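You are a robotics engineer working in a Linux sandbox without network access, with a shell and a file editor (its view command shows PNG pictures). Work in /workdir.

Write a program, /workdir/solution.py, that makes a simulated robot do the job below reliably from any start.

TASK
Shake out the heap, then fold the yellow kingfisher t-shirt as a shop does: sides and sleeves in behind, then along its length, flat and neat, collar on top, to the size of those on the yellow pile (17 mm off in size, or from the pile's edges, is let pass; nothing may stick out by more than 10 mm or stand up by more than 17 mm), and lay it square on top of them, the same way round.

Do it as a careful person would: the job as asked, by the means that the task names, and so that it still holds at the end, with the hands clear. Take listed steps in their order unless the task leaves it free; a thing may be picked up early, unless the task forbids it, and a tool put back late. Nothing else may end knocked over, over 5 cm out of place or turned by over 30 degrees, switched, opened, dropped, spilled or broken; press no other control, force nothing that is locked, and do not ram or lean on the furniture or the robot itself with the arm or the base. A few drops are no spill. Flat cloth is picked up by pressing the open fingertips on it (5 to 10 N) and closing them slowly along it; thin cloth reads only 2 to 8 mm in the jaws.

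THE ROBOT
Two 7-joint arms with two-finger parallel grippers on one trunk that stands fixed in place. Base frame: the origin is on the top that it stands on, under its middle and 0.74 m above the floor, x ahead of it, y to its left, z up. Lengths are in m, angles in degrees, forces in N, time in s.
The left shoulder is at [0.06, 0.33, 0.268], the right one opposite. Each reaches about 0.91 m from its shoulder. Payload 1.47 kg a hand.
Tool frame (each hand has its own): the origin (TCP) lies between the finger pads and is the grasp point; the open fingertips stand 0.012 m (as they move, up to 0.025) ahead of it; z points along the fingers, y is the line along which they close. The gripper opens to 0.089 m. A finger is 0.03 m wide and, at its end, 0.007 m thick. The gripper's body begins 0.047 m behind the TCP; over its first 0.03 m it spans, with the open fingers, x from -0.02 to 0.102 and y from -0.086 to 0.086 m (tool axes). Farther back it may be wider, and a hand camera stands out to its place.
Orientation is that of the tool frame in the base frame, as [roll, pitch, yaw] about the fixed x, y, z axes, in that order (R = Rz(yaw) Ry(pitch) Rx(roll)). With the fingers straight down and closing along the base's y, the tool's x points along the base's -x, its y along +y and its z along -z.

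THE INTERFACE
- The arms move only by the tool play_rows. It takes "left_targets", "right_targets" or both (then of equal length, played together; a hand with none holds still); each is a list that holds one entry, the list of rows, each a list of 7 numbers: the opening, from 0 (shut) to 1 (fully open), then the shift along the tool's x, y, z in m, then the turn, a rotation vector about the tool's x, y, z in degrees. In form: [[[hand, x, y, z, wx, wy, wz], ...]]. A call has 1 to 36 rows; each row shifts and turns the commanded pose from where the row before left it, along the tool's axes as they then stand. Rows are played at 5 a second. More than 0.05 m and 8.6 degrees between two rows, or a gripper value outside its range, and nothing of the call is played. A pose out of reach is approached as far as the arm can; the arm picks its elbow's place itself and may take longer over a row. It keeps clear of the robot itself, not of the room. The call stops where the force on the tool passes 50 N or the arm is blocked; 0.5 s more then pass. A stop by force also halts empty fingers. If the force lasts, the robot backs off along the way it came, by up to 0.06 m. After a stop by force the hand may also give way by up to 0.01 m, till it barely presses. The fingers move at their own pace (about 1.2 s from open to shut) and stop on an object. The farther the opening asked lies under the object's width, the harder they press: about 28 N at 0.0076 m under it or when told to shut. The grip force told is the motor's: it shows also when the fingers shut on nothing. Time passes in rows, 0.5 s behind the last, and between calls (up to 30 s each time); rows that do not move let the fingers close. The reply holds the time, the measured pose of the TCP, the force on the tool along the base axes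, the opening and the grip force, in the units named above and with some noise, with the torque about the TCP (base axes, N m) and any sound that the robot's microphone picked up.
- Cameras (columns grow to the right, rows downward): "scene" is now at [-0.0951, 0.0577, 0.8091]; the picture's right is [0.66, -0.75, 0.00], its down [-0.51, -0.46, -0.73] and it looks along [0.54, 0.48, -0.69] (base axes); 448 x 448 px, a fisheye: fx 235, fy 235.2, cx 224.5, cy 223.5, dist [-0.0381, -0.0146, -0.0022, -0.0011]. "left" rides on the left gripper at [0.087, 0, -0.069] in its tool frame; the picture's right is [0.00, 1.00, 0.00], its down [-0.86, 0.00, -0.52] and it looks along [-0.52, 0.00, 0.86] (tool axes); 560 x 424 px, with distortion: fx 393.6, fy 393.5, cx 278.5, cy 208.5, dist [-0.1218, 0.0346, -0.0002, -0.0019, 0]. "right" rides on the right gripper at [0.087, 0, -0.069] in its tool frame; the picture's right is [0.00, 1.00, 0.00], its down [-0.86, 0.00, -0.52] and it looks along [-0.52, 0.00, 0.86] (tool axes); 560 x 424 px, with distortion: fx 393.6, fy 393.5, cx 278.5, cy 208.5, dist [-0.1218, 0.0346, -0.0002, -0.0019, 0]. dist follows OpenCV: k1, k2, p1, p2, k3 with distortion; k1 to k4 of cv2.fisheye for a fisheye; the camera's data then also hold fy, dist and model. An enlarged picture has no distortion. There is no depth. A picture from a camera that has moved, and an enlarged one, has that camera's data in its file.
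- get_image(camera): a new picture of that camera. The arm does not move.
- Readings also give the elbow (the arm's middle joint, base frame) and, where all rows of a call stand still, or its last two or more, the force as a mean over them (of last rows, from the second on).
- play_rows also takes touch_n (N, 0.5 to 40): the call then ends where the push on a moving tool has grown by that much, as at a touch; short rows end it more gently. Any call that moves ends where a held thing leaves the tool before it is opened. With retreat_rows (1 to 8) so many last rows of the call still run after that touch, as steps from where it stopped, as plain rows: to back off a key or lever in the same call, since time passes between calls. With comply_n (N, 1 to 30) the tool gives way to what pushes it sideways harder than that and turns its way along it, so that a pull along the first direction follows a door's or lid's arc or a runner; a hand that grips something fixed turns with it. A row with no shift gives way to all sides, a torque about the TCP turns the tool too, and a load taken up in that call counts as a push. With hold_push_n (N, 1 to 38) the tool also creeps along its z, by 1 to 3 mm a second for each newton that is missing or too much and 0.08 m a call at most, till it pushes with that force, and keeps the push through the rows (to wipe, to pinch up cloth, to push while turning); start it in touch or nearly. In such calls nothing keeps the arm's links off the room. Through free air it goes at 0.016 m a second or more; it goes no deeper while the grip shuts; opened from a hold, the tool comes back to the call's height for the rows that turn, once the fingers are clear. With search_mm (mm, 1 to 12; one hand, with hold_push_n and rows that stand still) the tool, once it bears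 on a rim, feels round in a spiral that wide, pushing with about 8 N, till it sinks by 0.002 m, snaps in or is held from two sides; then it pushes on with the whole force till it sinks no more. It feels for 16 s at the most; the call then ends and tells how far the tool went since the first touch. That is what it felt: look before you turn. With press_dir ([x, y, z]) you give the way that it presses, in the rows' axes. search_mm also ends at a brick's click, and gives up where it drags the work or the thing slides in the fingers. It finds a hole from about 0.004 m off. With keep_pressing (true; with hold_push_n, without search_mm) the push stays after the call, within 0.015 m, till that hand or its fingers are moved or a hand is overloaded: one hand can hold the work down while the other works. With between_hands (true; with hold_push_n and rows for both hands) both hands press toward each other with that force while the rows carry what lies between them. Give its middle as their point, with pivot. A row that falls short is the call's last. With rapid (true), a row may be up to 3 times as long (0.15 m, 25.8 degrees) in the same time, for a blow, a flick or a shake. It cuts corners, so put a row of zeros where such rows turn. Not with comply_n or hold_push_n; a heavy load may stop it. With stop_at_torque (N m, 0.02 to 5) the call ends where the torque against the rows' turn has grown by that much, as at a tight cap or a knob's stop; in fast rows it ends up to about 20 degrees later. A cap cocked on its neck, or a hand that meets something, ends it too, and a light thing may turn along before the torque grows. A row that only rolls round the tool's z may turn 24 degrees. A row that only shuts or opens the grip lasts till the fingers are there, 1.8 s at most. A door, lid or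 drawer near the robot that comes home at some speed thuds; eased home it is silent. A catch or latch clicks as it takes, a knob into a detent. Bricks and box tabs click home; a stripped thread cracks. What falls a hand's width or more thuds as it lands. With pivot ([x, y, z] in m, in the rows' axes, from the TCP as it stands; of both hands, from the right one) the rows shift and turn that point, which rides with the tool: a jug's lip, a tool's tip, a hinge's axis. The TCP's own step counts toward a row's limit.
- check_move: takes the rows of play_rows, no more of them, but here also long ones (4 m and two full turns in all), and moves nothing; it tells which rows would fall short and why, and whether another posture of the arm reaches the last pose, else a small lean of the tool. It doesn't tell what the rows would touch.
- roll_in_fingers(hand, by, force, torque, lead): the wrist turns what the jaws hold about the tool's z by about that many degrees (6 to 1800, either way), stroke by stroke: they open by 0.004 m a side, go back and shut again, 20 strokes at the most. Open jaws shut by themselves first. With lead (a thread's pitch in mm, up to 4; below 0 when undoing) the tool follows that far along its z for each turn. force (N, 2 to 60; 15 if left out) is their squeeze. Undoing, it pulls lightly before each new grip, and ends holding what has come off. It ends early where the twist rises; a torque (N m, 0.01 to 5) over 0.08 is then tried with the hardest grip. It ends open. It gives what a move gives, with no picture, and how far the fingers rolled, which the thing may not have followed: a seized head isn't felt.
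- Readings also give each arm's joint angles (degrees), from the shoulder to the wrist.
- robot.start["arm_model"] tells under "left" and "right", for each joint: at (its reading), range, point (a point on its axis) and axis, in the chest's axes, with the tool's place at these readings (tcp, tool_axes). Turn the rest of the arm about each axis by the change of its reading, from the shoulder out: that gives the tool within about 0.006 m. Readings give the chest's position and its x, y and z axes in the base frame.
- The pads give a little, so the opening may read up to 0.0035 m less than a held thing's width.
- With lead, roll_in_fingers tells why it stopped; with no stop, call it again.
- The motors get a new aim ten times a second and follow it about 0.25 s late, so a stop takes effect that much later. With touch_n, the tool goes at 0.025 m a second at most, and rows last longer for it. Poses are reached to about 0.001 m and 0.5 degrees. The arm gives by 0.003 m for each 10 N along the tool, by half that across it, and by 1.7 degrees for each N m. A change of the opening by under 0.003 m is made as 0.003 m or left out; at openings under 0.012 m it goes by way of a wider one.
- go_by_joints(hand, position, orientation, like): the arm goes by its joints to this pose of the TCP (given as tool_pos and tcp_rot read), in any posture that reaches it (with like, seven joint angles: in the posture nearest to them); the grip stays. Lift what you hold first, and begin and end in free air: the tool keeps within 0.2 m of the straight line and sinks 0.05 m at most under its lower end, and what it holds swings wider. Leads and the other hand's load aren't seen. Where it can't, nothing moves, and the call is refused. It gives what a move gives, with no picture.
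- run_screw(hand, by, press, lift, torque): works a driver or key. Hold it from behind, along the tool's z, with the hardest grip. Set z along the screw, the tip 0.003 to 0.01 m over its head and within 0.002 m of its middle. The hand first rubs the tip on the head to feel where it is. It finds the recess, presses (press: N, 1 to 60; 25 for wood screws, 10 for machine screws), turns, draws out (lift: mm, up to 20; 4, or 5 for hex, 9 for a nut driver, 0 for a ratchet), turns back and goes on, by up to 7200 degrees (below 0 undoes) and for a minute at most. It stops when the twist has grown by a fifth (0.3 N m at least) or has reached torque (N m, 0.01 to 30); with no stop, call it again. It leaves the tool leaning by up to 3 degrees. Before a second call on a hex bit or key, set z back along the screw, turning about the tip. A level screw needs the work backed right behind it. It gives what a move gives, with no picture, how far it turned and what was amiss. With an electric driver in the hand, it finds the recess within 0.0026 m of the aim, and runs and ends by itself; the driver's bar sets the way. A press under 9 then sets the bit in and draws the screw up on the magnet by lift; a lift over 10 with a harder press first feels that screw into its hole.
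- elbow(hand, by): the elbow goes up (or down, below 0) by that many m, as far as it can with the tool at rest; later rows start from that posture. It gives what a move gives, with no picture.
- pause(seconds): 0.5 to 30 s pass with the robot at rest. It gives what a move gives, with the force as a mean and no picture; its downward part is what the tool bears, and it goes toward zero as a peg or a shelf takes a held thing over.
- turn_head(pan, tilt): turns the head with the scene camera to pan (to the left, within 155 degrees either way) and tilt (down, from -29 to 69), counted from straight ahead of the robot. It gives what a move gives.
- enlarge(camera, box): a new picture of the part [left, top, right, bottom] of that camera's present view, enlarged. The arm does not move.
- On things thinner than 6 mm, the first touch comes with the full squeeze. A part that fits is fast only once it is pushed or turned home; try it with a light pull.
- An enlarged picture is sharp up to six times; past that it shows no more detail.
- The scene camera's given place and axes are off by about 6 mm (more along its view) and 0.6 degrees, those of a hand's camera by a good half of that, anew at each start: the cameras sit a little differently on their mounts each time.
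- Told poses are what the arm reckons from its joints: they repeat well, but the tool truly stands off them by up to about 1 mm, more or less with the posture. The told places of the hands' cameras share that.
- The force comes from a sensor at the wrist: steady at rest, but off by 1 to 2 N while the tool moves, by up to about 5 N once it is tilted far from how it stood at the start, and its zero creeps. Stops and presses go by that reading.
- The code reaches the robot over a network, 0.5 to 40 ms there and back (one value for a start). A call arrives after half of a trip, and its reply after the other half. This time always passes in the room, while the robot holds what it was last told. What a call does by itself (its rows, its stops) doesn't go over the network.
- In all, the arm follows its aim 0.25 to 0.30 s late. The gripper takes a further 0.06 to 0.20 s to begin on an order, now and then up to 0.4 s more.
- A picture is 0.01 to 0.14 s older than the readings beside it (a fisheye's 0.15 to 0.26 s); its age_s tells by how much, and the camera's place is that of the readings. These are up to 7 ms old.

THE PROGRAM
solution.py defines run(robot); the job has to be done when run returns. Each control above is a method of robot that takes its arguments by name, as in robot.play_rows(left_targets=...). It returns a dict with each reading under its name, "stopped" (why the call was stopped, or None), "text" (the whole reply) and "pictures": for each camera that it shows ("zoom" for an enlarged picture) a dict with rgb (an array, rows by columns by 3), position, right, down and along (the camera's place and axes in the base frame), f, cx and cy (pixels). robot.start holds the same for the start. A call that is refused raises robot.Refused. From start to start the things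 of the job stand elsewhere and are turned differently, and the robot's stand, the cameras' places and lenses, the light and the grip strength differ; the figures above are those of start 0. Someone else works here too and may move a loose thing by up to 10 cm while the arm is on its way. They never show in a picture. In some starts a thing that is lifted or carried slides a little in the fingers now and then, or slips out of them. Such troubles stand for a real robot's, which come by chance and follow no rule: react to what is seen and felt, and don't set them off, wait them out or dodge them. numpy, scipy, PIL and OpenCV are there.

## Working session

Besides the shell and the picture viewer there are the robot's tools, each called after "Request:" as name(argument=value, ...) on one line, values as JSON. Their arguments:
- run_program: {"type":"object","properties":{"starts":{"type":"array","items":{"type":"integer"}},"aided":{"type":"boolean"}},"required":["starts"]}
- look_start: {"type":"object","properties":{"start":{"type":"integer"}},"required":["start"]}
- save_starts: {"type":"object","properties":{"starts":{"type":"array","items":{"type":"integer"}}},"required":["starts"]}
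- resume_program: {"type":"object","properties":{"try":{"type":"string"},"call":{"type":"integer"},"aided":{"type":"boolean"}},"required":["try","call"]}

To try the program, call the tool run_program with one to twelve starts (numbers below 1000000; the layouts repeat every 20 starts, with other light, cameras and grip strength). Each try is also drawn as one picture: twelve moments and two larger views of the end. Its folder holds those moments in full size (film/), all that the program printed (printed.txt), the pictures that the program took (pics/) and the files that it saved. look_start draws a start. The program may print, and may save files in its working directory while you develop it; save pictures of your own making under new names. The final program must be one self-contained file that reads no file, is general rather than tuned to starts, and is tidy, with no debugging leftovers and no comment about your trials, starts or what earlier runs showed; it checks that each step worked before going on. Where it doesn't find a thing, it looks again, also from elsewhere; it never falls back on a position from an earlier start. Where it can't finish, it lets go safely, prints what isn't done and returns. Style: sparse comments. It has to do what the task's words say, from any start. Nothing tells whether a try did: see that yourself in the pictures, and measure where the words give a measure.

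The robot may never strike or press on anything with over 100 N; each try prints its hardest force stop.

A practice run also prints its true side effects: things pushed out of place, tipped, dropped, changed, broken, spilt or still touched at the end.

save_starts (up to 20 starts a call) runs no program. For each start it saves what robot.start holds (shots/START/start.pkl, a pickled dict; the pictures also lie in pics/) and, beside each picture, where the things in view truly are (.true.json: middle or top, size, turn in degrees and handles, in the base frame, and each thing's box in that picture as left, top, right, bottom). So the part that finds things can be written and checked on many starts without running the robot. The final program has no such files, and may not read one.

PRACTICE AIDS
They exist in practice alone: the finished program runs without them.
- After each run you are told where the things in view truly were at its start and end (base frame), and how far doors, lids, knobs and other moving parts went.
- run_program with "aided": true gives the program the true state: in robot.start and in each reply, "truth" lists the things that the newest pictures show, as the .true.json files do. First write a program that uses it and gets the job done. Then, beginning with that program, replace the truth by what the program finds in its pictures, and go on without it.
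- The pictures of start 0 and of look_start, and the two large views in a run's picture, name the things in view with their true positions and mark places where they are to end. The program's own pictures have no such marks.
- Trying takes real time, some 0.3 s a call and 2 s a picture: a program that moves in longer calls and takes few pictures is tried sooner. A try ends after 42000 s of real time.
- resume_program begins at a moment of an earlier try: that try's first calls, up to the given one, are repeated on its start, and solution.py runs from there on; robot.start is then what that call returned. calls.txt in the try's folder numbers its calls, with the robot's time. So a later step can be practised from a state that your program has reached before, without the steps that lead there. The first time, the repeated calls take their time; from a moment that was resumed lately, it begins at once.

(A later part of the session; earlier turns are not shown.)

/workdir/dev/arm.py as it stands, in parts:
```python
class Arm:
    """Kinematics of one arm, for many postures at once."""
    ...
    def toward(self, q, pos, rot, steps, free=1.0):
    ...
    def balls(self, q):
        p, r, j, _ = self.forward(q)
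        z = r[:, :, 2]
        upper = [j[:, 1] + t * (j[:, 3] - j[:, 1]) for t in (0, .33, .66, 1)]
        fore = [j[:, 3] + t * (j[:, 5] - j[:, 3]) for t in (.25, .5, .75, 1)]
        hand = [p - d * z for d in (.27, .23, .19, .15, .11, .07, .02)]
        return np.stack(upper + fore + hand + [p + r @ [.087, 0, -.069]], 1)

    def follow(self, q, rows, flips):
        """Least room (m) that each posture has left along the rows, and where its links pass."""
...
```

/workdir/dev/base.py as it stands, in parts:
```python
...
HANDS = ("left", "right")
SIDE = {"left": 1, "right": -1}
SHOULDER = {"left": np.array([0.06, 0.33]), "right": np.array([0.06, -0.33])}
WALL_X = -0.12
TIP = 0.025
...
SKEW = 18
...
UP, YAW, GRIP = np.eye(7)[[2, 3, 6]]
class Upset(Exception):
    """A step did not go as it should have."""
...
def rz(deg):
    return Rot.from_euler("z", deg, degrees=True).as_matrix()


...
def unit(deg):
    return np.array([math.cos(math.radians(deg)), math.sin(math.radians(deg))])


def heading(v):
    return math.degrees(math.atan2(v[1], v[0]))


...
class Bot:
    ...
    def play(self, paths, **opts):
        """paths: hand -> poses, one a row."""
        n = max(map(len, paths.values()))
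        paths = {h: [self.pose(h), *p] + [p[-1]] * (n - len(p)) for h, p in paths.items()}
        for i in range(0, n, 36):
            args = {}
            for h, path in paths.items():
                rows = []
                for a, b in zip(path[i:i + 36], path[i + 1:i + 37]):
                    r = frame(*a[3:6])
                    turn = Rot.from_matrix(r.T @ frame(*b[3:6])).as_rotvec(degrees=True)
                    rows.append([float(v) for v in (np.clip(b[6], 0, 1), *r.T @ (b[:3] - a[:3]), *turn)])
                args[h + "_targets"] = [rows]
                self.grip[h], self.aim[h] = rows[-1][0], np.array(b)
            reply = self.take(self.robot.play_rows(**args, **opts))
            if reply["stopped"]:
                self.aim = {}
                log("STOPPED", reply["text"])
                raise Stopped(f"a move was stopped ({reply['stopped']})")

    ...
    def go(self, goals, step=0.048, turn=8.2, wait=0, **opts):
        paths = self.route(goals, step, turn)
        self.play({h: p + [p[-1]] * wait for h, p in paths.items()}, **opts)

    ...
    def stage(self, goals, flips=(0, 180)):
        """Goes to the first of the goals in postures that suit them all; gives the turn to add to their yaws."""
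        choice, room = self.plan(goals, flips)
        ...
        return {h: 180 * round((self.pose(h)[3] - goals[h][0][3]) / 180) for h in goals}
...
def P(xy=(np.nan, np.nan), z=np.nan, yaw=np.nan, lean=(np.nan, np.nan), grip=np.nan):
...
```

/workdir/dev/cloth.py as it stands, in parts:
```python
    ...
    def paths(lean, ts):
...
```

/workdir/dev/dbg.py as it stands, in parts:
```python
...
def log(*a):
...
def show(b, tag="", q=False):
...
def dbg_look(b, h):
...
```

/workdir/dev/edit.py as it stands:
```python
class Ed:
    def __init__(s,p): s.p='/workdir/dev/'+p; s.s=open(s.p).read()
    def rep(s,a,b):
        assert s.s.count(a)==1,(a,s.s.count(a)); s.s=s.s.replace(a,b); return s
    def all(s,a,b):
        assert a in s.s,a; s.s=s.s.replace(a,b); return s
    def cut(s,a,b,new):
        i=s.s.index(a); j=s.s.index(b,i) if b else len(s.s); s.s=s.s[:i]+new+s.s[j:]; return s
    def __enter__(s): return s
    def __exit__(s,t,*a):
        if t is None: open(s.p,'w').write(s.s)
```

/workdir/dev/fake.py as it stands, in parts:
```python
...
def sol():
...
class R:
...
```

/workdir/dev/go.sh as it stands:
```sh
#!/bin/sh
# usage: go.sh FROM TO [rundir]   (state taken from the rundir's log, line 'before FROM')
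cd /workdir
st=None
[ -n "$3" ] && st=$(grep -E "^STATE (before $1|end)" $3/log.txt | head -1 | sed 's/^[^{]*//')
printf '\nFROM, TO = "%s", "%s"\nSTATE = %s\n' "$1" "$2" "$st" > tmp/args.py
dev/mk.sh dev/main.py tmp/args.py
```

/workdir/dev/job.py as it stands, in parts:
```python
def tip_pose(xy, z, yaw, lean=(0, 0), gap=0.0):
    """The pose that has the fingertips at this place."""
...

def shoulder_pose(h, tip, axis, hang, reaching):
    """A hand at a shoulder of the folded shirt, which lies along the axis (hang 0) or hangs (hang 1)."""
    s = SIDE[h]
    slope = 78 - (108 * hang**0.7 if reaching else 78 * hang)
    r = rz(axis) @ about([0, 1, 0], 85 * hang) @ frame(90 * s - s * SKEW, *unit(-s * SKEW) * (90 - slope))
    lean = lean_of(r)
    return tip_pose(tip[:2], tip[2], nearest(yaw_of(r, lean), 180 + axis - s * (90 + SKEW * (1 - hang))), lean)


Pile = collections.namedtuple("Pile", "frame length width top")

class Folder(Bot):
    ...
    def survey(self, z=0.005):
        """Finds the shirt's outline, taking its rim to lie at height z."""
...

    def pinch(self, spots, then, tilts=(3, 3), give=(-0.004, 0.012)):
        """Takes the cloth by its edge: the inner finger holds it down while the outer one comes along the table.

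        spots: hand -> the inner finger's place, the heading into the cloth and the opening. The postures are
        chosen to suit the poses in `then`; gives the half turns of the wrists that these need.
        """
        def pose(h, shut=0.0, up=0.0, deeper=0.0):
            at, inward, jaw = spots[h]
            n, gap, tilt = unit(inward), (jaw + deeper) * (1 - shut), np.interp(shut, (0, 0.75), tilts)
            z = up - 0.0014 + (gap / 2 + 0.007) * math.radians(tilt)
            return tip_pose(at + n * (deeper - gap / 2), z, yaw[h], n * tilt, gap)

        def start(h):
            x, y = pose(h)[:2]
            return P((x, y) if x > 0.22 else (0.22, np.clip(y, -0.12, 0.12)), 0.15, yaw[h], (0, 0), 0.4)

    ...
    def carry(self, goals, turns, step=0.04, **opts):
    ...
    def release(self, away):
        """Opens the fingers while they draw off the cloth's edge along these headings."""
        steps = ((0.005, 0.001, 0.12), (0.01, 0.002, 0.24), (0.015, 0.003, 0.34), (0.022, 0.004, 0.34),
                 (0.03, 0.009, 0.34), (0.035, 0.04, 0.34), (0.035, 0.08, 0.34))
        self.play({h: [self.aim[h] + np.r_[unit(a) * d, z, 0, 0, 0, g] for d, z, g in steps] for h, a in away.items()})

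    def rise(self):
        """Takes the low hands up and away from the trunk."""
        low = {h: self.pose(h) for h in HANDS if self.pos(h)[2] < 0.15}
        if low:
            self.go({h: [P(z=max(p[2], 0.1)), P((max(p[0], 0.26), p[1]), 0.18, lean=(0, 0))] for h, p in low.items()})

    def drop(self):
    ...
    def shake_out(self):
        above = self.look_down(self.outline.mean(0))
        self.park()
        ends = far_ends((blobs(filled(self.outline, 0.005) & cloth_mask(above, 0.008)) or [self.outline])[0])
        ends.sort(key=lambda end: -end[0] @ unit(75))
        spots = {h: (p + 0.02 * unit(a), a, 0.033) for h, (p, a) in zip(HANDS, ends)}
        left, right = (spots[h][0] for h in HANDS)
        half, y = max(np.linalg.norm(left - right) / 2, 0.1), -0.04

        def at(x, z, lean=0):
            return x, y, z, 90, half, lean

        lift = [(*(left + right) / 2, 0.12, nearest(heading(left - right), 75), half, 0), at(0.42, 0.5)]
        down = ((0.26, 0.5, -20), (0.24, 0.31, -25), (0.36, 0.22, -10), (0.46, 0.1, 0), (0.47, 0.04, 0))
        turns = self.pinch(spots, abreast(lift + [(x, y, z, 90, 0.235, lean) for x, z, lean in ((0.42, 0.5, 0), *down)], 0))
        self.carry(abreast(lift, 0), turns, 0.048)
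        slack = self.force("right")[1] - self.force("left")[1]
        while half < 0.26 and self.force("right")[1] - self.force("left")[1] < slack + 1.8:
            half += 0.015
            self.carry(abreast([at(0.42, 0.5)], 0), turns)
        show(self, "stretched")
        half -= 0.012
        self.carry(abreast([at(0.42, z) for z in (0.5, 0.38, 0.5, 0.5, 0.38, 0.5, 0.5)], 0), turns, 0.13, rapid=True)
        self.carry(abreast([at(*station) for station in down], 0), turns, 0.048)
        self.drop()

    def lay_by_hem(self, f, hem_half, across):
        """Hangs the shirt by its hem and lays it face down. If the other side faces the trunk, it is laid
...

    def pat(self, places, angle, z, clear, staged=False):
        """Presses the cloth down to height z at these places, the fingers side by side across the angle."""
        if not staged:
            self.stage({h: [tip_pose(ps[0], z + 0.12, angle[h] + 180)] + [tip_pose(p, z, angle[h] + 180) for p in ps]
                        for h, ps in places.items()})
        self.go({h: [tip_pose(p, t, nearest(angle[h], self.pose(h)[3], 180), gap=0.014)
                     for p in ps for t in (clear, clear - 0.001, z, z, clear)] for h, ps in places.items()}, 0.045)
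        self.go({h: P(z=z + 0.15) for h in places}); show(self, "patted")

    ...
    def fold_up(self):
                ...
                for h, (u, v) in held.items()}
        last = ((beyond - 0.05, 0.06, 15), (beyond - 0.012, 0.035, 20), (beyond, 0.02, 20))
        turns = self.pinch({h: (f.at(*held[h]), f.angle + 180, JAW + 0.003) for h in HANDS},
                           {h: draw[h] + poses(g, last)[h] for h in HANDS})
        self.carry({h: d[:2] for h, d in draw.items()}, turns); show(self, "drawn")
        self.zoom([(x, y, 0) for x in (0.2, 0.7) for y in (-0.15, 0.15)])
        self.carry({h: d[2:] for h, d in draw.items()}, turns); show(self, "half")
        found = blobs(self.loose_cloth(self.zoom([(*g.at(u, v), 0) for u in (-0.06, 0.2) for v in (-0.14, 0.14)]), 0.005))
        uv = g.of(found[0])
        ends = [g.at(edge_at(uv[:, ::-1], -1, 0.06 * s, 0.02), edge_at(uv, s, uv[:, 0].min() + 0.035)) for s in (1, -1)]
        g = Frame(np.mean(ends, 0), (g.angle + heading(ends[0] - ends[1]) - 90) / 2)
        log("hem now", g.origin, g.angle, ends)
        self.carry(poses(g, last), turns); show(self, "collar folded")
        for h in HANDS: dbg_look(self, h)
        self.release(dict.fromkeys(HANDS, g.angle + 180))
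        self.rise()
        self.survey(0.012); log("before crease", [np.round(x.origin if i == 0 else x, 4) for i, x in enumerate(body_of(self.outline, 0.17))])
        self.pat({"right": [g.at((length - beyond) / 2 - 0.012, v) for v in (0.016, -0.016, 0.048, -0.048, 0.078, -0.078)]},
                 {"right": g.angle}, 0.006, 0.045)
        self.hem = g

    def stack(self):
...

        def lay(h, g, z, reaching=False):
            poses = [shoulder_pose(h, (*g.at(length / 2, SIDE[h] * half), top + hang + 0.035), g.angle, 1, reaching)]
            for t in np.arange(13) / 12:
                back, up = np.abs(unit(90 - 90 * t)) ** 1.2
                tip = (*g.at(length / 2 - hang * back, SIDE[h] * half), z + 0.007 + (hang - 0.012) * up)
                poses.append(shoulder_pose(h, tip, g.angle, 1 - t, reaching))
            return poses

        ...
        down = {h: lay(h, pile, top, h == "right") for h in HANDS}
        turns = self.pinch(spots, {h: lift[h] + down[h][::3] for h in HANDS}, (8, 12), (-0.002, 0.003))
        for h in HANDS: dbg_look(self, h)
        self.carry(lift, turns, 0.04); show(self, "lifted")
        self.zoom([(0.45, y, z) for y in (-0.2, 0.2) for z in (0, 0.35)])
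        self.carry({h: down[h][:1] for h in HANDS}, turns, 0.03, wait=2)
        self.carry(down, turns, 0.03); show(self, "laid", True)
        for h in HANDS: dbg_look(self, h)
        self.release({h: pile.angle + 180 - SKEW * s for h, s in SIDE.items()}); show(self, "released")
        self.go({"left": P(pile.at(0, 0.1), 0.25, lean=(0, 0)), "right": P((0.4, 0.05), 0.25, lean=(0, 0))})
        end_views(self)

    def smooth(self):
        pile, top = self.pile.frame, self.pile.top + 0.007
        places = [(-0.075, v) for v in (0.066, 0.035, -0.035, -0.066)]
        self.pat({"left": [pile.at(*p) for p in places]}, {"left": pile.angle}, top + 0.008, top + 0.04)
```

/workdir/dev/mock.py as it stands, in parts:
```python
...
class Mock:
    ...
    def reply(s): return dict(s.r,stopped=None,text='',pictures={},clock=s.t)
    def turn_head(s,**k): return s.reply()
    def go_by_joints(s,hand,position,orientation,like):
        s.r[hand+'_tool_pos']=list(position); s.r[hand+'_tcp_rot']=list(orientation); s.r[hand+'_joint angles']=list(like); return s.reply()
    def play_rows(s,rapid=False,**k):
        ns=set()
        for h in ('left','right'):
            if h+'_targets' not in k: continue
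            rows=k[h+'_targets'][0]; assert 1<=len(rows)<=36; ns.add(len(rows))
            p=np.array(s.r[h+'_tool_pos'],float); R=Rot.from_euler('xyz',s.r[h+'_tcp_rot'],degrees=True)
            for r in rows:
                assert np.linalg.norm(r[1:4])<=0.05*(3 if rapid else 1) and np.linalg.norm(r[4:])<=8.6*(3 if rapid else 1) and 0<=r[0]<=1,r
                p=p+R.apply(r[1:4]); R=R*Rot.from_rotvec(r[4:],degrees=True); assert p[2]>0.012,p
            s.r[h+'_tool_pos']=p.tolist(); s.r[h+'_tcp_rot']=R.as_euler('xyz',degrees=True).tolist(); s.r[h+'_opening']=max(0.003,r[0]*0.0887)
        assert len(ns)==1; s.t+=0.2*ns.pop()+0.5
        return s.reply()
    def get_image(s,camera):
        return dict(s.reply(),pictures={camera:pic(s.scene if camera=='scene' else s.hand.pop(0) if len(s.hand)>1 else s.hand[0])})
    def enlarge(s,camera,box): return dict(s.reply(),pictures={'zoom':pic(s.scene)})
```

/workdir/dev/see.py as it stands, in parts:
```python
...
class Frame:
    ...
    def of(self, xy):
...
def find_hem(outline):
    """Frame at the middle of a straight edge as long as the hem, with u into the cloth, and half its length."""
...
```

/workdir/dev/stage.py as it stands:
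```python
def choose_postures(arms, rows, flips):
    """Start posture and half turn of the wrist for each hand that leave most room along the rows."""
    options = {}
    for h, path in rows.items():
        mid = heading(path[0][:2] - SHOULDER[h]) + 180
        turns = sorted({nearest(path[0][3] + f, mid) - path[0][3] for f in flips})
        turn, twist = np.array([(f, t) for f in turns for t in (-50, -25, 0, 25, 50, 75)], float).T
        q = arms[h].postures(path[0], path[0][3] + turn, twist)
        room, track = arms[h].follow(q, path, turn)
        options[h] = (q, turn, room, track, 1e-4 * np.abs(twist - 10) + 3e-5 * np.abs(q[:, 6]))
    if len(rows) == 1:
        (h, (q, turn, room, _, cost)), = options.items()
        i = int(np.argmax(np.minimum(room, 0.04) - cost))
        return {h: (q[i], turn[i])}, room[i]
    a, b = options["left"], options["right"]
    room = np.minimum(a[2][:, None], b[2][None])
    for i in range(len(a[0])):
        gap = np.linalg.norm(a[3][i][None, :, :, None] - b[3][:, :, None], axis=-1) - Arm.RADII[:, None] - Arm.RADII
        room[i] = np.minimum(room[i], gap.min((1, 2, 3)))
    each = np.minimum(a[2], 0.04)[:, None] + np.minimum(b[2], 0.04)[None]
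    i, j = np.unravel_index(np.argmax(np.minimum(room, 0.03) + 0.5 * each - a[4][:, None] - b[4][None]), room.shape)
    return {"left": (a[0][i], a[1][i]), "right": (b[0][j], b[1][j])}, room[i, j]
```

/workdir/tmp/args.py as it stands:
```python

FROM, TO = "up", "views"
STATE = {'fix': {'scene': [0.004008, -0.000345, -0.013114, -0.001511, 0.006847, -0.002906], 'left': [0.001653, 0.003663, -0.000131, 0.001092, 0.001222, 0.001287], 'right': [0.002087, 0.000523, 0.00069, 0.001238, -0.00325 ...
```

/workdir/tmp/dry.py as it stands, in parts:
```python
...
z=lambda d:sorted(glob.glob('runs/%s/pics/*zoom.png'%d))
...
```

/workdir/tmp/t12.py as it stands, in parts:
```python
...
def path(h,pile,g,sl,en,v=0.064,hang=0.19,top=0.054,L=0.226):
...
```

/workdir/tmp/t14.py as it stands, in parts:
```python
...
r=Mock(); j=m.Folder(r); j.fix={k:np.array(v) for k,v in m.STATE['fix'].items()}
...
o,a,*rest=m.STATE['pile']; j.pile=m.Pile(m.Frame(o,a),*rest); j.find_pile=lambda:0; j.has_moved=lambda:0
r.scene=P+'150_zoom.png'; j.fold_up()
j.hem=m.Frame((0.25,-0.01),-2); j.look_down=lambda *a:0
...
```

```bash
cd /workdir && grep -v "^STATE" runs/029_start3/log.txt | sed -n '20,200p' | cut -c1-230; P=runs/029_start3/pics; ls $P | grep png | tr '\n' ' '; python dev/mont.py 4 480 400 $(ls $P/*.png | tail -16)
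```

```text
## half t=229.8 real=131 
    l [0.4102, 0.0617, 0.1037] [268.0, 10.0, -0.0] F [-0.1, -0.2, 0.1] op 0.0024 9.8 elb 0.1119 
    r [0.3982, -0.0939, 0.1066] [88.0, 10.0, -0.0] F [0.3, 0.5, 0.7] op 0.002 26.1 elb 0.0721 
    T [[0.262, -0.028, 0.011], [0.254, 0.022, 0.018], [0.476, -0.053, 0.005], [0.477, -0.004, 0.033]] neck [0.412, -0.01, 0.087] open 0.35 top 0.101
hem now [ 0.24760058 -0.0013593 ] -2.2508824599110895 [array([0.25127695, 0.09133295]), array([ 0.24392421, -0.09405156])]
## collar folded t=232.7 real=185 
    l [0.235, 0.0766, 0.0445] [268.0, 20.0, -1.0] F [0.1, 0.0, 0.3] op 0.0024 9.2 elb -0.017 
    r [0.237, -0.078, 0.0428] [88.0, 20.0, -1.0] F [0.4, 0.9, -0.1] op 0.002 25.9 elb -0.0259 
    T [[0.249, -0.028, 0.009], [0.24, 0.023, 0.016], [0.381, -0.031, 0.006], [0.35, 0.01, 0.026]] neck [0.233, 0.006, 0.02] open 0.28 top 0.04
## survey t=246.2 real=227 
    l [0.4003, 0.4697, 0.2998] [180.0, 0.0, 0.0] F [0.1, 0.2, 0.3] op 0.0296 0.1 elb 0.004 
    r [0.3992, -0.4699, 0.2998] [180.0, 0.0, -0.0] F [0.0, 0.5, 0.4] op 0.0299 0.1 elb 0.004 
    T [[0.249, -0.028, 0.009], [0.239, 0.022, 0.016], [0.381, -0.031, 0.005], [0.351, 0.01, 0.026]] neck [0.232, 0.006, 0.012] open 0.28 top 0.039
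before crease [array([ 0.2291, -0.0018]), (0.1937), (0.2189)]
stage room 0.073 {'right': ([42.0, 12.0, 0.0, 115.0, 0.0, 53.0, 44.0], (0.0))}
## patted t=259.1 real=309 
    l [0.4003, 0.4697, 0.2998] [180.0, 0.0, 0.0] F [-0.1, 0.1, 0.5] op 0.0296 0.0 elb 0.0051 
    r [0.4359, -0.0866, 0.1558] [177.0, 0.0, 0.0] F [-0.3, 0.2, -0.2] op 0.0139 0.1 elb 0.109 
    T [[0.249, -0.028, 0.009], [0.241, 0.02, 0.017], [0.381, -0.031, 0.005], [0.351, 0.01, 0.026]] neck [0.237, 0.005, 0.01] open 0.29 top 0.033
stage room 0.084 {'left': ([-40.0, -21.0, 0.0, 114.0, 15.0, 100.0, -129.0], (0.0))}
stage room 0.072 {'left': ([-22.0, -33.0, 0.0, 124.0, 19.0, 97.0, -111.0], (0.0))}
height 0.047 0.8731378036240475
pile [0.3395 0.4163] 14.1 [0.2211 0.1805 0.047 ]
## survey t=267.9 real=320 
    l [0.4002, 0.4699, 0.3003] [180.0, -0.0, -0.0] F [0.0, 0.0, 0.4] op 0.0296 0.1 elb 0.0061 
    r [0.3999, -0.4695, 0.3002] [180.0, 0.0, -0.0] F [0.1, 0.1, 0.5] op 0.0139 0.0 elb 0.0041 
    T [[0.249, -0.028, 0.009], [0.241, 0.02, 0.017], [0.381, -0.031, 0.005], [0.351, 0.01, 0.026]] neck [0.237, 0.005, 0.01] open 0.29 top 0.033
stage room 0.100 {'left': ([35.0, -25.0, 0.0, 122.0, 17.0, 73.0, -59.0], (0.0))}
package [ 0.3363 -0.0041] -2.1 0.1996 0.2226 hem [-0.08874655 -0.00042672]
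stage room -0.001 {'left': ([28.0, -26.0, 25.0, 154.0, 14.0, 51.0, 112.0], (180.0)), 'right': ([2.0, -38.0, 50.0, 153.0, 34.0, 59.0, -80.0], (0.0))}
REFUSED right it found no way there; nothing moved
REFUSED right it found no way there; nothing moved
## pressed t=283.6 real=353 
    l [0.2522, 0.0763, 0.0285] [250.0, 8.0, -3.0] F [-0.4, 1.1, 5.4] op 0.0422 0.8 elb 0.0631 
    r [0.2454, -0.0775, 0.0279] [286.0, 8.0, 2.0] F [-0.1, -0.2, 3.0] op 0.0422 0.7 elb 0.0551 
    T [[0.249, -0.028, 0.009], [0.24, 0.022, 0.017], [0.381, -0.031, 0.005], [0.351, 0.01, 0.026]] neck [0.237, 0.005, 0.012] open 0.29 top 0.033
## shut t=285.9 real=426 
    l [0.2721, 0.0685, 0.0286] [250.0, 11.0, -4.0] F [-7.9, 14.3, 34.3] op 0.0071 19.7 elb 0.084 [-0.3, -2.3, 47.5, 164.5, -33.4, 5.1, 149.8]
    r [0.2653, -0.0706, 0.0284] [286.0, 12.0, 3.0] F [-9.0, -12.4, 38.1] op 0.0068 15.2 elb 0.0728 [-2.6, -4.0, 52.6, 165.0, -30.5, 6.8, -26.2]
    T [[0.255, -0.026, 0.011], [0.25, 0.022, 0.022], [0.381, -0.03, 0.005], [0.351, 0.01, 0.026]] neck [0.244, 0.007, 0.021] open 0.25 top 0.036
## lifted t=289.4 real=498 
    l [0.4488, 0.0707, 0.2887] [267.0, 4.0, -18.0] F [0.0, 0.2, 0.0] op 0.0061 16.9 elb 0.05 
    r [0.4418, -0.0849, 0.2882] [269.0, 6.0, 18.0] F [-0.1, 0.5, -1.1] op 0.0048 25.4 elb 0.034 
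    T [[0.439, -0.035, 0.28], [0.449, 0.013, 0.288], [0.436, -0.029, 0.138], [0.474, -0.003, 0.163]] neck [0.46, -0.006, 0.29] open 0.09 top 0.305
## laid t=298.1 real=677 
    l [0.2555, 0.4692, 0.0865] [266.0, 12.0, -1.0] F [0.2, 2.2, 2.9] op 0.0061 17.6 elb -0.109 [-24.9, -45.3, -27.0, 180.1, -16.4, 35.0, 53.5]
    r [0.2897, 0.3289, 0.0867] [302.0, 10.0, 6.0] F [-0.1, -2.1, 2.2] op 0.0048 26.1 elb 0.178 [58.0, 49.4, 22.4, 73.5, -30.9, 53.3, -33.5]
    T [[0.27, 0.371, 0.065], [0.248, 0.417, 0.072], [0.399, 0.404, 0.058], [0.375, 0.427, 0.076]] neck [0.252, 0.398, 0.065] open 0.27 top 0.094
STOPPED clock: 300.7
left_tool_pos: [0.2506, 0.4702, 0.0887]
left_tcp_rot: [167.9, 0.2, 86.3]
left_ft_force: [-0.1, 0.1, 0.6]
left_wrist_torque: [-0.02, 0.02, 0.0]
left_opening: 0.0299
left_grasp_force: 0.0
left_joint angles: [-19.3, -49.8, -38.1, 179.6, -30.1, 39.4, 61.1]
left_elbow: [-0.1372, 0.2951, 0.489]
right_tool_pos: [0.2763, 0.3191, 0.0879]
right_tcp_rot: [167.9, 0.1, 122.5]
right_ft_force: [-0.1, 0.2, -0.1]
right_wrist_torque: [-0.01, -0.01, -0.01]
right_opening: 0.0309
right_grasp_force: 0.1
right_joint angles: [57.9, 46.6, 22.6, 78.0, -31.1, 52.1, -31.8]
right_elbow: [0.1741, -0.1111, 0.4339]
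left joints allow a turn about the tool's z of: [260.0, -160.0]
right joints allow a turn about the tool's z of: [240.0, -150.0]
the left forearm leant on something, up to 83 N
chest position: [0.0001, 0.0001, 0.2681]
chest axes: [[1.0, 0.0, 0.0], [0.0, 1.0, 0.0], [0.0, 0.0, 1.0]]
head pan, tilt: [0.0, 62.0]
hardest press of base, trunk or arm so far: 83 N
stops so far: 1
stopped in row 5 (left hand): the arm was blocked (forearm on something outside); the commanded pose is now the measured one
UPSET in stack a move was stopped (stopped in row 5 (left hand): the arm was blocked (forearm on something outside); the commanded pose is now the measured one)
## upset t=300.7 real=726 stop=stopped in row 5 (left hand): the arm was blocked (forearm on something outside); the commanded pose is now the measured one
    l [0.2506, 0.4702, 0.0887] [266.0, 12.0, -1.0] F [-0.1, 0.1, 0.6] op 0.0299 0.0 elb -0.1372 [-19.3, -49.8, -38.1, 179.6, -30.1, 39.4, 61.1]
    r [0.2763, 0.3191, 0.0879] [303.0, 10.0, 6.0] F [-0.1, 0.2, -0.1] op 0.0309 0.1 elb 0.1741 [57.9, 46.6, 22.6, 78.0, -31.1, 52.1, -31.8]
    T [[0.268, 0.37, 0.063], [0.247, 0.415, 0.07], [0.399, 0.404, 0.058], [0.375, 0.427, 0.076]] neck [0.251, 0.398, 0.061] open 0.28 top 0.09
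151_scene.png 154_scene.png 155_zoom.png 159_zoom.png 162_left.png 163_right.png 166_zoom.png 168_zoom.png 170_left.png 171_right.png 177_scene.png 178_zoom.png 186_left.png 188_left.png 190_scene.png 191_zoom.png 193_left.png 200_zoom.png 203_left.png 204_right.png 206_left.png 207_right.png 209_zoom.png 212_left.png 213_right.png 216_scene.png 
```

View /workdir/tmp/m.jpg

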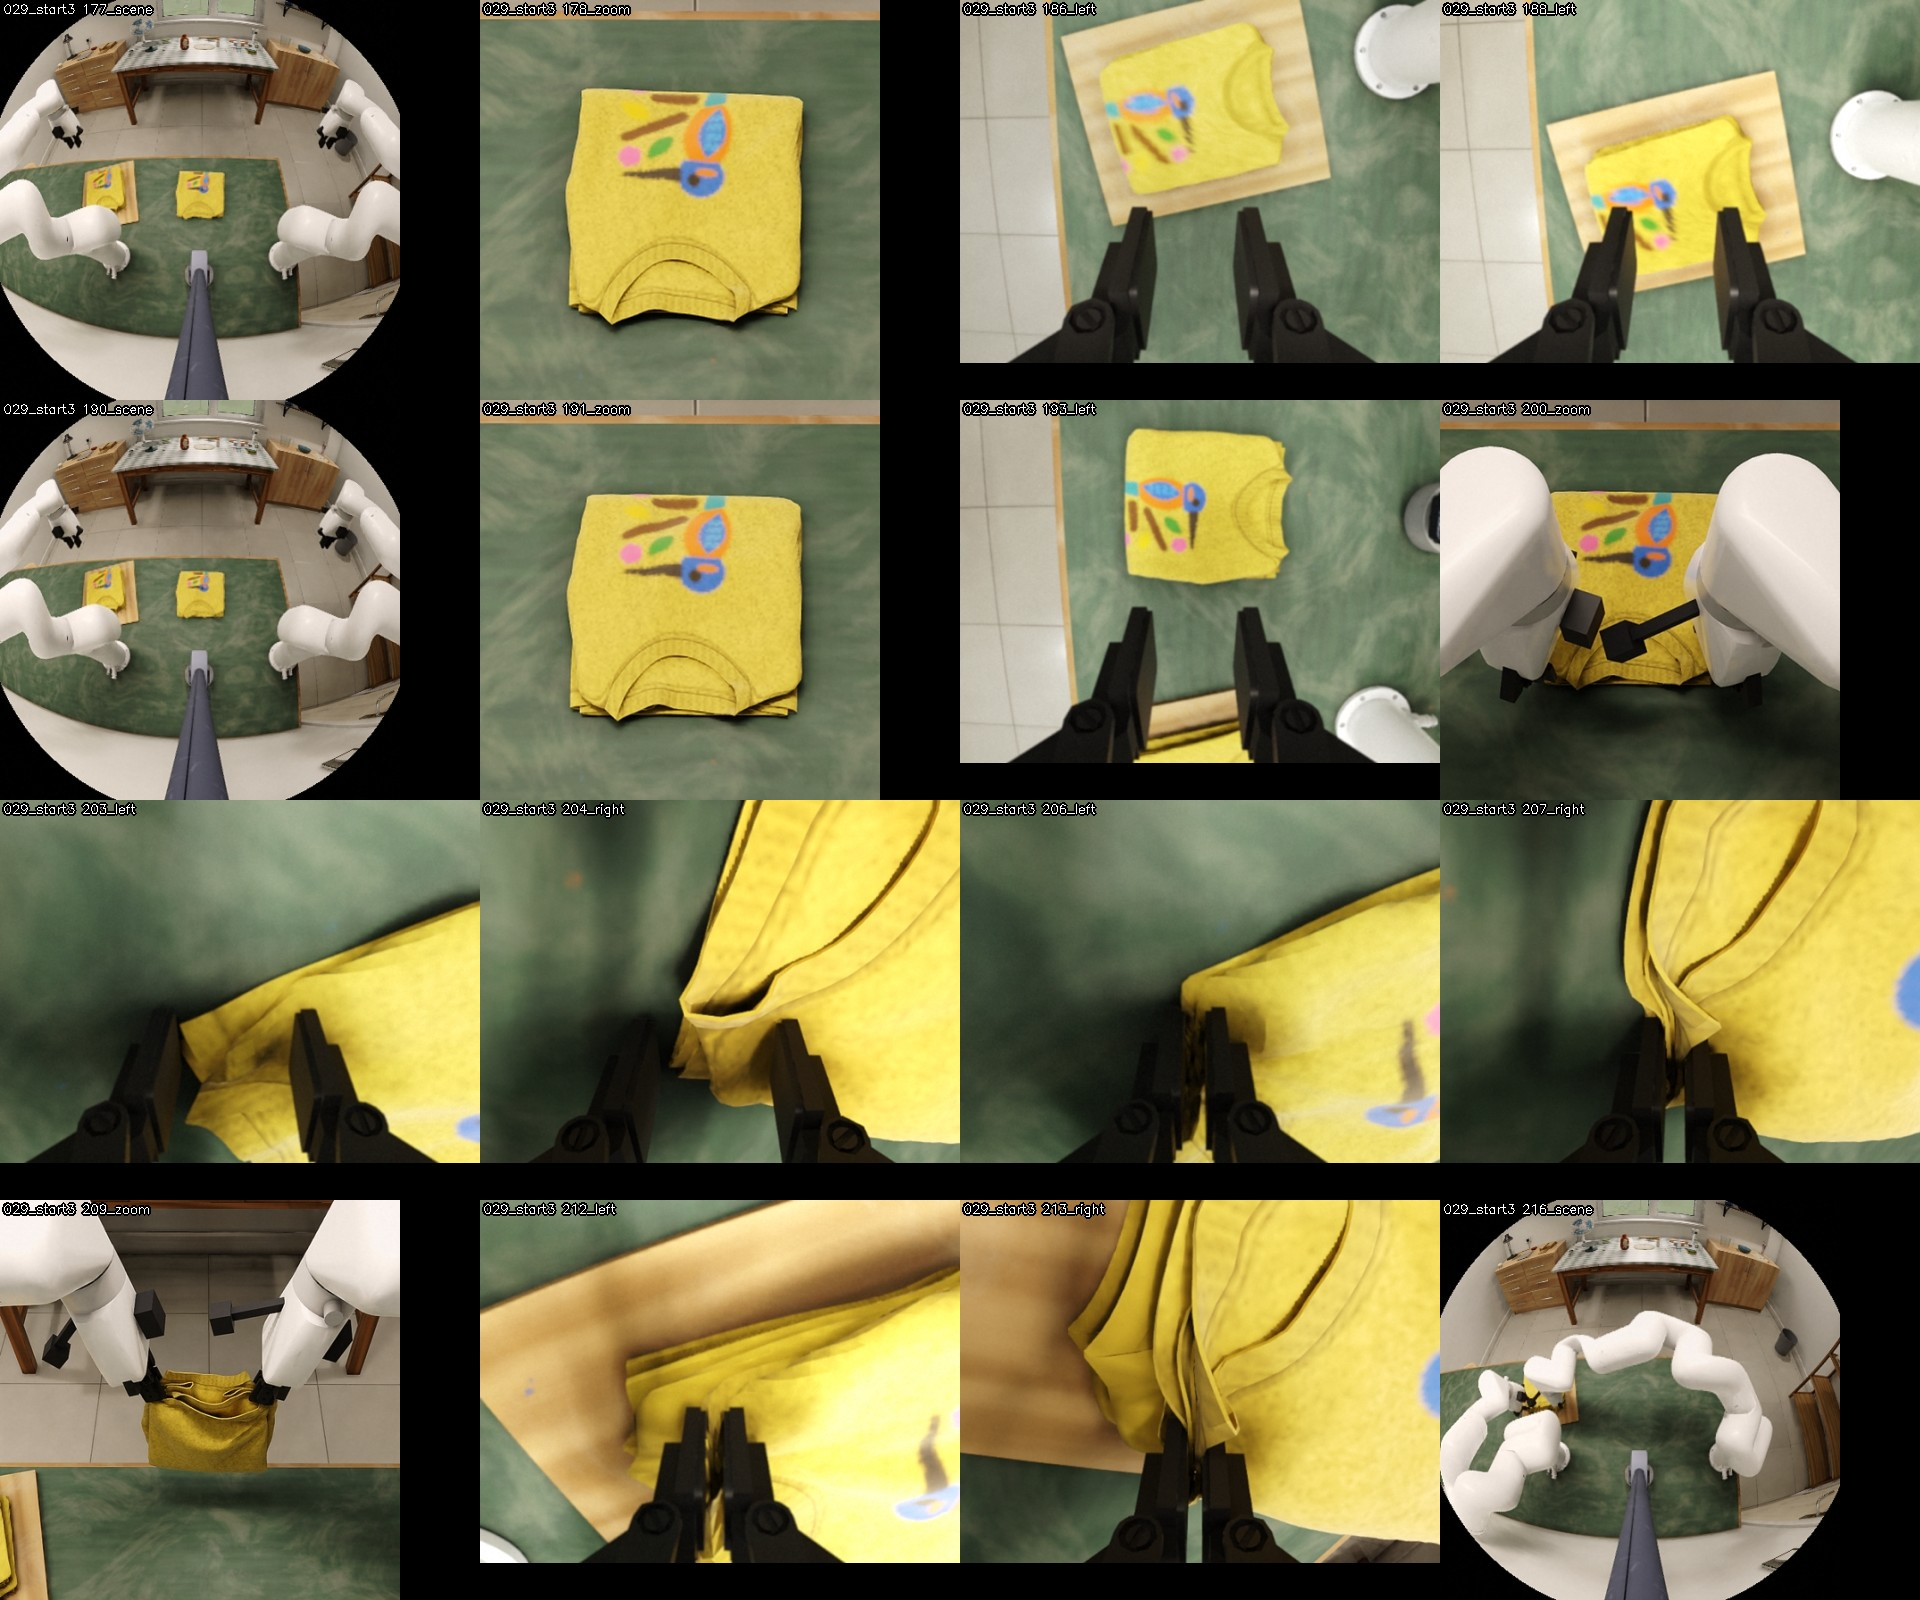

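```bash
cd /workdir
python - <<'EOF'
import sys; sys.path.insert(0,'dev')
from edit import Ed
with Ed('base.py') as e:
    e.rep('WALL_X = -0.12','WALL_X = -0.115')
    e.rep('''        for i in range(0, n, 36):
            args = {}
''','''        for h, path in paths.items():
            elbow = self.arms[h].follow(np.array([self.last[h + "_joint angles"]]), path, [0])[1][0, :, 3, 0]
            if elbow.min() < min(WALL_X - 0.01, elbow[0] - 0.003):
                log("ELBOW", h, elbow.round(3))
                raise Upset("the elbow would come too near the wall")
        for i in range(0, n, 36):
            args = {}
''')
    e.cut('ASIDE = ','UP, YAW','ASIDE = [(0.43, -0.16, 0.43, 50, 20), (0.36, -0.1, 0.25, 15, 15), (0.35, 0.01, 0.12, 0, 5), (0.35, 0.12, 0.042, 0, 0)]\n')
with Ed('job.py') as e:
    e.cut('def shoulder_pose','    r = rz(axis)','''def shoulder_pose(h, tip, axis, hang, slopes):
    """A hand at a shoulder of the folded shirt, which lies along the axis (hang 0) or hangs (hang 1).

    slopes: the angles between the fingers and the cloth while it lies and while it hangs.
    """
    s = SIDE[h]
    slope = np.interp(hang**0.85, (0, 1), slopes)
''')
    e.rep('''Pile = collections''','''def drawn_off(pose, away):
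    """Poses in which the fingers open and wipe the cloth's edge flat as they leave along this heading."""
    steps = ((0.005, 0.001, 0.12), (0.01, 0.002, 0.24), (0.015, 0.003, 0.34), (0.022, 0.004, 0.34),
             (0.03, 0.009, 0.34), (0.035, 0.04, 0.34), (0.035, 0.08, 0.34))
    return [pose + np.r_[unit(away) * d, z, 0, 0, 0, grip] for d, z, grip in steps]


Pile = collections''')
    e.cut('''        """Opens the fingers while they draw off''','    def rise','''        self.play({h: drawn_off(self.aim[h], a) for h, a in away.items()})

''')
    e.rep('def pinch(self, spots, then, tilts=(3, 3), give=(-0.004, 0.012)):','def pinch(self, spots, then, thick=False):')
    e.rep('''        def pose(h, shut=0.0, up=0.0, deeper=0.0):
''','''        tilts, give, rise = ((8, 12), (-0.002, 0.003), 0.003) if thick else ((3, 3), (-0.004, 0.012), 0)
        middle = np.mean([spot[0] for spot in spots.values()], 0)

        def pose(h, shut=0.0, up=0.0, deeper=0.0):
''')
    e.rep('''z = up - 0.0014 + (gap / 2 + 0.007) * math.radians(tilt)''','''z = up - 0.0014 + (gap / 2 + 0.007) * math.radians(tilt) + np.interp(shut, (0.4, 0.8), (0, rise))''')
    e.rep('''            x, y = pose(h)[:2]
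''','''            out = pose(h)[:2] - middle
            x, y = middle + out * max(1, 0.12 / np.linalg.norm(out))
''')
    e.rep('''        self.drop()
        return facing''','''        if facing:
            self.drop()
        else:
            self.release(dict.fromkeys(HANDS, 90))
            self.rise()
        return facing''')
    e.cut('        def lay(h, g, z, reaching','        for h in HANDS: dbg_look(self, h)\n        self.carry(lift','''        def lay(h, g, z, slopes):
            poses = [shoulder_pose(h, (*g.at(length / 2, SIDE[h] * half), top + hang + 0.035), g.angle, 1, slopes)]
            for t in np.arange(13) / 12:
                back, up = np.abs(unit(90 - 90 * t)) ** 1.2
                tip = (*g.at(length / 2 - hang * back, SIDE[h] * half), z + 0.007 + (hang - 0.012) * up)
                poses.append(shoulder_pose(h, tip, g.angle, 1 - t, slopes))
            return poses

        lift = {h: lay(h, f, 0, (80, 0))[-2::-2] for h in HANDS}
        down = {"left": lay("left", pile, top, (110, 0)), "right": lay("right", pile, top, (78, -30))}
        away = {h: pile.angle + 180 - SKEW * s for h, s in SIDE.items()}
        turns = self.pinch(spots, {h: lift[h] + down[h][1::3] + drawn_off(down[h][-1], away[h])[4:] for h in HANDS}, True)
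''')
    e.rep('''self.release({h: pile.angle + 180 - SKEW * s for h, s in SIDE.items()}); show(self, "released")''','''self.release(away); show(self, "released", True)''')
    e.rep('def pat(self, places, angle, z, clear, staged=False):','def pat(self, places, angle, z, clear, lean=(0, 0), staged=False):')
    e.rep('''            self.stage({h: [tip_pose(ps[0], z + 0.12, angle[h] + 180)] + [tip_pose(p, z, angle[h] + 180) for p in ps]
''','''            self.stage({h: [tip_pose(ps[0], z + 0.12, angle[h] + 180, lean)] + [tip_pose(p, z, angle[h] + 180, lean) for p in ps]
''')
    e.rep('''self.pose(h)[3], 180), gap=0.014)''','''self.pose(h)[3], 180), lean, 0.014)''')
    e.rep('''top + 0.008, top + 0.04)''','''top + 0.008, top + 0.04, (-15, 0))''')
    e.rep('''self.go({"left": P(pile.at(0, 0.1), 0.25, lean=(0, 0)), "right"''','''self.go({"left": P(pile.at(0.03, 0.1), 0.25, lean=(0, 0)), "right"''')
EOF
dev/go.sh up views runs/024_start3
python tmp/t14.py 2>&1 | grep -E "room|REFUSED|Error|ELBOW|Upset" | cut -c1-200; cat tmp/dry.py
```

```text
stage room 0.015 {'left': ([-17.0, 28.0, 50.0, 105.0, -24.0, 59.0, 130.0], np.float64(0.0)), 'right': ([-25.0, 18.0, 50.0, 115.0, -17.0, 54.0, 127.0], np.float64(0.0))}
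ELBOW left [ 0.118  0.063  0.014 -0.025 -0.06  -0.089 -0.111 -0.125 -0.128 -0.131
    raise Upset("the elbow would come too near the wall")
sol.Upset: the elbow would come too near the wall
import sys; sys.path.insert(0,'/workdir/dev')
from mock import *
m=fake.sol(); m.show=lambda b,t='',q=0: print('##',t,round(b.last['clock'],1)); m.dbg_look=lambda b,h:0
r=Mock(); j=m.Folder(r); j.fix=pickle.load(open('tmp/fix.pkl','rb'))[0]
P='runs/023_start0/pics/'
r.scene=P+'006_zoom.png'; j.head=j.look('scene')
r.hand=[P+'028_left.png',P+'025_left.png']; j.find_pile()
j.pile=j.pile._replace(top=0.054,width=0.178,length=0.217); j.find_pile=lambda:0
r.hand=[P+'020_left.png']; j.survey(); print(j.lies_flat()); j.shake_out()
z=lambda d:sorted(glob.glob('runs/%s/pics/*zoom.png'%d))
r.scene=z('004_start0')[-1]; j.survey(); print(j.lies_flat()); print(j.lay_by_hem(*m.find_hem(j.outline),75))
r.scene=z('017_start0')[1]; j.survey(); print(j.lies_flat()); j.sleeves_out()
r.scene=z('018_start0')[0]; j.fold_side(-1)
r.scene=z('018_start0')[1]; j.fold_side(1)
r.scene=z('019_start0')[0]; j.fold_up()
r.scene=z('019_start0')[1]; j.stack()
j.smooth()
```

```bash
cd /workdir && python - <<'EOF'
import sys; sys.path.insert(0,'dev')
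from edit import Ed
with Ed('mock.py') as e:
    e.rep('''assert p[2]>0.012,p
''','''assert p[2]>0.012,p
                if not hasattr(s,'arms'):
                    m=fake.sol(); s.arms={k:m.Arm(k,s.start['arm_model'][k],np.array(s.start['chest position'])) for k in m.HANDS}
                A=s.arms[h]; q,miss=A.toward(np.array([s.r[h+'_joint angles']],float),p,R.as_matrix()[None],4); s.r[h+'_joint angles']=q[0].tolist()
                el=A.balls(q)[0,3,0]; lim=np.minimum(q-A.range[:,0],A.range[:,1]-q)[0]
                if el<-0.118 or miss[0]>0.002 or lim.min()<2: print('   !',h,'t=%.1f'%s.t,p.round(3),'elbow %.3f miss %.3f'%(el,miss[0]),q[0].round())
''')
    e.rep('''s.r[hand+'_joint angles']=list(like); return''','''s.r[hand+'_joint angles']=s.settle(hand,position,orientation,like); return''')
    e.rep('''    def turn_head''','''    def settle(s,h,p,o,like):
        m=fake.sol() if not hasattr(s,'arms') else None
        if m: s.arms={k:m.Arm(k,s.start['arm_model'][k],np.array(s.start['chest position'])) for k in m.HANDS}
        return s.arms[h].toward(np.array([like],float),np.array(p),Rot.from_euler('xyz',o,degrees=True).as_matrix()[None],20)[0][0].tolist()
    def turn_head''')
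EOF
python tmp/t14.py 2>&1 | grep -E "room|REFUSED|Error|ELBOW|Upset|!" | cut -c1-200;  sed -i '/j.fold_up()/d; /j.stack()/d; /j.smooth()/d' tmp/dry.py; cat >> tmp/dry.py <<'EOF'
r.scene=z('004_start0')[-1]; j.survey(); m.print_share=lambda *a:0; print(j.lay_by_hem(*m.find_hem(j.outline),75))
EOF
python tmp/dry.py 2>&1 | grep -E "room|REFUSED|Error|ELBOW|Upset|!|True|False" | cut -c1-200
```

```text
stage room 0.015 {'left': ([-17.0, 28.0, 50.0, 105.0, -24.0, 59.0, 130.0], np.float64(0.0)), 'right': ([-25.0, 18.0, 50.0, 115.0, -17.0, 54.0, 127.0], np.float64(0.0))}
ELBOW left [ 0.118  0.064  0.016 -0.024 -0.058 -0.087 -0.109 -0.123 -0.126 -0.129
    raise Upset("the elbow would come too near the wall")
sol.Upset: the elbow would come too near the wall
stage room 0.088 {'left': ([-38.0, -21.0, 0.0, 113.0, 16.0, 100.0, -127.0], np.float64(0.0))}
stage room 0.078 {'left': ([-16.0, -30.0, 0.0, 122.0, 19.0, 93.0, -105.0], np.float64(0.0))}
False
stage room 0.085 {'left': ([67.0, -53.0, -25.0, 134.0, -7.0, 80.0, -42.0], np.float64(0.0))}
stage room 0.045 {'left': ([29.0, -11.0, 0.0, 142.0, 0.0, 48.0, -54.0], np.float64(0.0)), 'right': ([66.0, -9.0, 0.0, 141.0, -0.0, 49.0, 126.0], np.float64(0.0))}
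False
stage room 0.023 {'left': ([43.0, -23.0, 0.0, 153.0, 0.0, 50.0, -48.0], np.float64(-180.0)), 'right': ([87.0, -50.0, -50.0, 158.0, -40.0, 66.0, -20.0], np.float64(180.0))}
False
True
stage room 0.040 {'left': ([25.0, 9.0, 0.0, 120.0, -0.0, 51.0, -38.0], np.float64(-180.0)), 'right': ([19.0, 2.0, 0.0, 129.0, -0.0, 50.0, 138.0], np.float64(0.0))}
stage room 0.040 {'left': ([25.0, 9.0, 0.0, 120.0, -0.0, 51.0, -38.0], np.float64(-180.0)), 'right': ([19.0, 2.0, 0.0, 129.0, -0.0, 50.0, 138.0], np.float64(0.0))}
stage room 0.047 {'left': ([27.0, 3.0, 0.0, 128.0, 0.0, 49.0, 50.0], np.float64(0.0)), 'right': ([19.0, -3.0, 0.0, 135.0, -0.0, 48.0, 46.0], np.float64(0.0))}
stage room 0.023 {'left': ([0.0, 23.0, 75.0, 121.0, -27.0, 56.0, 89.0], np.float64(0.0)), 'right': ([12.0, -15.0, 0.0, 146.0, -0.0, 49.0, 43.0], np.float64(0.0))}
stage room 0.015 {'left': ([20.0, -6.0, 0.0, 137.0, 0.0, 49.0, 50.0], np.float64(0.0)), 'right': ([0.0, 23.0, 75.0, 121.0, -27.0, 56.0, 91.0], np.float64(0.0))}
stage room 0.023 {'left': ([43.0, -23.0, 0.0, 153.0, 0.0, 50.0, -48.0], np.float64(-180.0)), 'right': ([87.0, -50.0, -50.0, 158.0, -40.0, 66.0, -20.0], np.float64(180.0))}
False
```

```bash
cd /workdir && python - <<'EOF'
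import sys; sys.path.insert(0,'dev')
from edit import Ed
with Ed('job.py') as e:
    e.rep('''        uv = g.of(found[0])
''','''        if not found or abs(g.of(found[0])[:, 0].min()) > 0.03:
            raise Upset("the shirt did not follow when it was drawn out")
        uv = g.of(found[0])
''')
EOF
dev/go.sh up views runs/024_start3
sed -i "s/^r.scene=P+'150_zoom.png'; j.fold_up()/r.scene=P+'150_zoom.png'/" tmp/t14.py; python tmp/t14.py 2>&1 | grep -E "room|REFUSED|Error|ELBOW|Upset|!" | cut -c1-200
```

```text
stage room 0.011 {'left': ([51.0, -31.0, 0.0, 159.0, 0.0, 52.0, 121.0], np.float64(180.0)), 'right': ([50.0, -36.0, 0.0, 162.0, -0.0, 54.0, -56.0], np.float64(0.0))}
stage room 0.027 {'left': ([-27.0, -35.0, 0.0, 150.0, -7.0, 78.0, -11.0], np.float64(0.0))}
stage room -0.000 {'left': ([51.0, -31.0, 0.0, 159.0, 0.0, 52.0, 121.0], np.float64(180.0)), 'right': ([50.0, -36.0, 0.0, 162.0, -0.0, 54.0, -56.0], np.float64(0.0))}
stage room 0.020 {'left': ([-55.0, -34.0, 25.0, 147.0, 5.0, 77.0, -46.0], np.float64(0.0))}
stage room 0.011 {'left': ([75.0, -33.0, -25.0, 158.0, -17.0, 54.0, 134.0], np.float64(180.0)), 'right': ([50.0, -36.0, 0.0, 162.0, -0.0, 54.0, -56.0], np.float64(0.0))}
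stage room 0.031 {'left': ([-30.0, -20.0, 0.0, 139.0, -8.0, 74.0, -36.0], np.float64(0.0))}
stage room 0.011 {'left': ([51.0, -31.0, 0.0, 159.0, 0.0, 52.0, 121.0], np.float64(180.0)), 'right': ([50.0, -36.0, 0.0, 162.0, -0.0, 54.0, -56.0], np.float64(0.0))}
stage room 0.037 {'left': ([-28.0, -28.0, 0.0, 145.0, -7.0, 76.0, -13.0], np.float64(0.0))}
```

```bash
cd /workdir && python - <<'EOF'
import sys; sys.path.insert(0,'dev')
from edit import Ed
with Ed('arm.py') as e:
    e.cut('    room = np.minimum(a[2][:, None], b[2][None])',None,'''    gap = np.array([(np.linalg.norm(track[None, :, :, None] - b[3][:, :, None], axis=-1)
                     - Arm.RADII[:, None] - Arm.RADII).min((1, 2, 3)) for track in a[3]])
    rooms = np.array(np.broadcast_arrays(a[2][:, None], b[2][None], gap))
    score = np.minimum(rooms.min(0), 0.03) + 0.5 * np.minimum(rooms, 0.04).sum(0) - a[4][:, None] - b[4][None]
    i, j = np.unravel_index(np.argmax(score), score.shape)
    log("   rooms", rooms[:, i, j].round(3))
    return {"left": (a[0][i], a[1][i]), "right": (b[0][j], b[1][j])}, rooms[:, i, j].min()
''')
EOF
dev/go.sh up views runs/024_start3;  python tmp/t14.py 2>&1 | grep -E "room|REFUSED|Error|ELBOW|Upset|!" | cut -c1-200
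```

```text
stage room 0.011 {'left': ([51.0, -31.0, 0.0, 159.0, 0.0, 52.0, 121.0], np.float64(180.0)), 'right': ([50.0, -36.0, 0.0, 162.0, -0.0, 54.0, -56.0], np.float64(0.0))}
stage room 0.027 {'left': ([-27.0, -35.0, 0.0, 150.0, -7.0, 78.0, -11.0], np.float64(0.0))}
stage room -0.000 {'left': ([51.0, -31.0, 0.0, 159.0, 0.0, 52.0, 121.0], np.float64(180.0)), 'right': ([50.0, -36.0, 0.0, 162.0, -0.0, 54.0, -56.0], np.float64(0.0))}
stage room 0.020 {'left': ([-55.0, -34.0, 25.0, 147.0, 5.0, 77.0, -46.0], np.float64(0.0))}
stage room 0.011 {'left': ([75.0, -33.0, -25.0, 158.0, -17.0, 54.0, 134.0], np.float64(180.0)), 'right': ([50.0, -36.0, 0.0, 162.0, -0.0, 54.0, -56.0], np.float64(0.0))}
stage room 0.031 {'left': ([-30.0, -20.0, 0.0, 139.0, -8.0, 74.0, -36.0], np.float64(0.0))}
stage room 0.011 {'left': ([51.0, -31.0, 0.0, 159.0, 0.0, 52.0, 121.0], np.float64(180.0)), 'right': ([50.0, -36.0, 0.0, 162.0, -0.0, 54.0, -56.0], np.float64(0.0))}
stage room 0.037 {'left': ([-28.0, -28.0, 0.0, 145.0, -7.0, 76.0, -13.0], np.float64(0.0))}Traceback (most recent call last):
  File "<stdin>", line 4, in <module>
  File "/workdir/dev/edit.py", line 8, in cut
    i=s.s.index(a); j=s.s.index(b,i) if b else len(s.s); s.s=s.s[:i]+new+s.s[j:]; return s
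ValueError: substring not found
```

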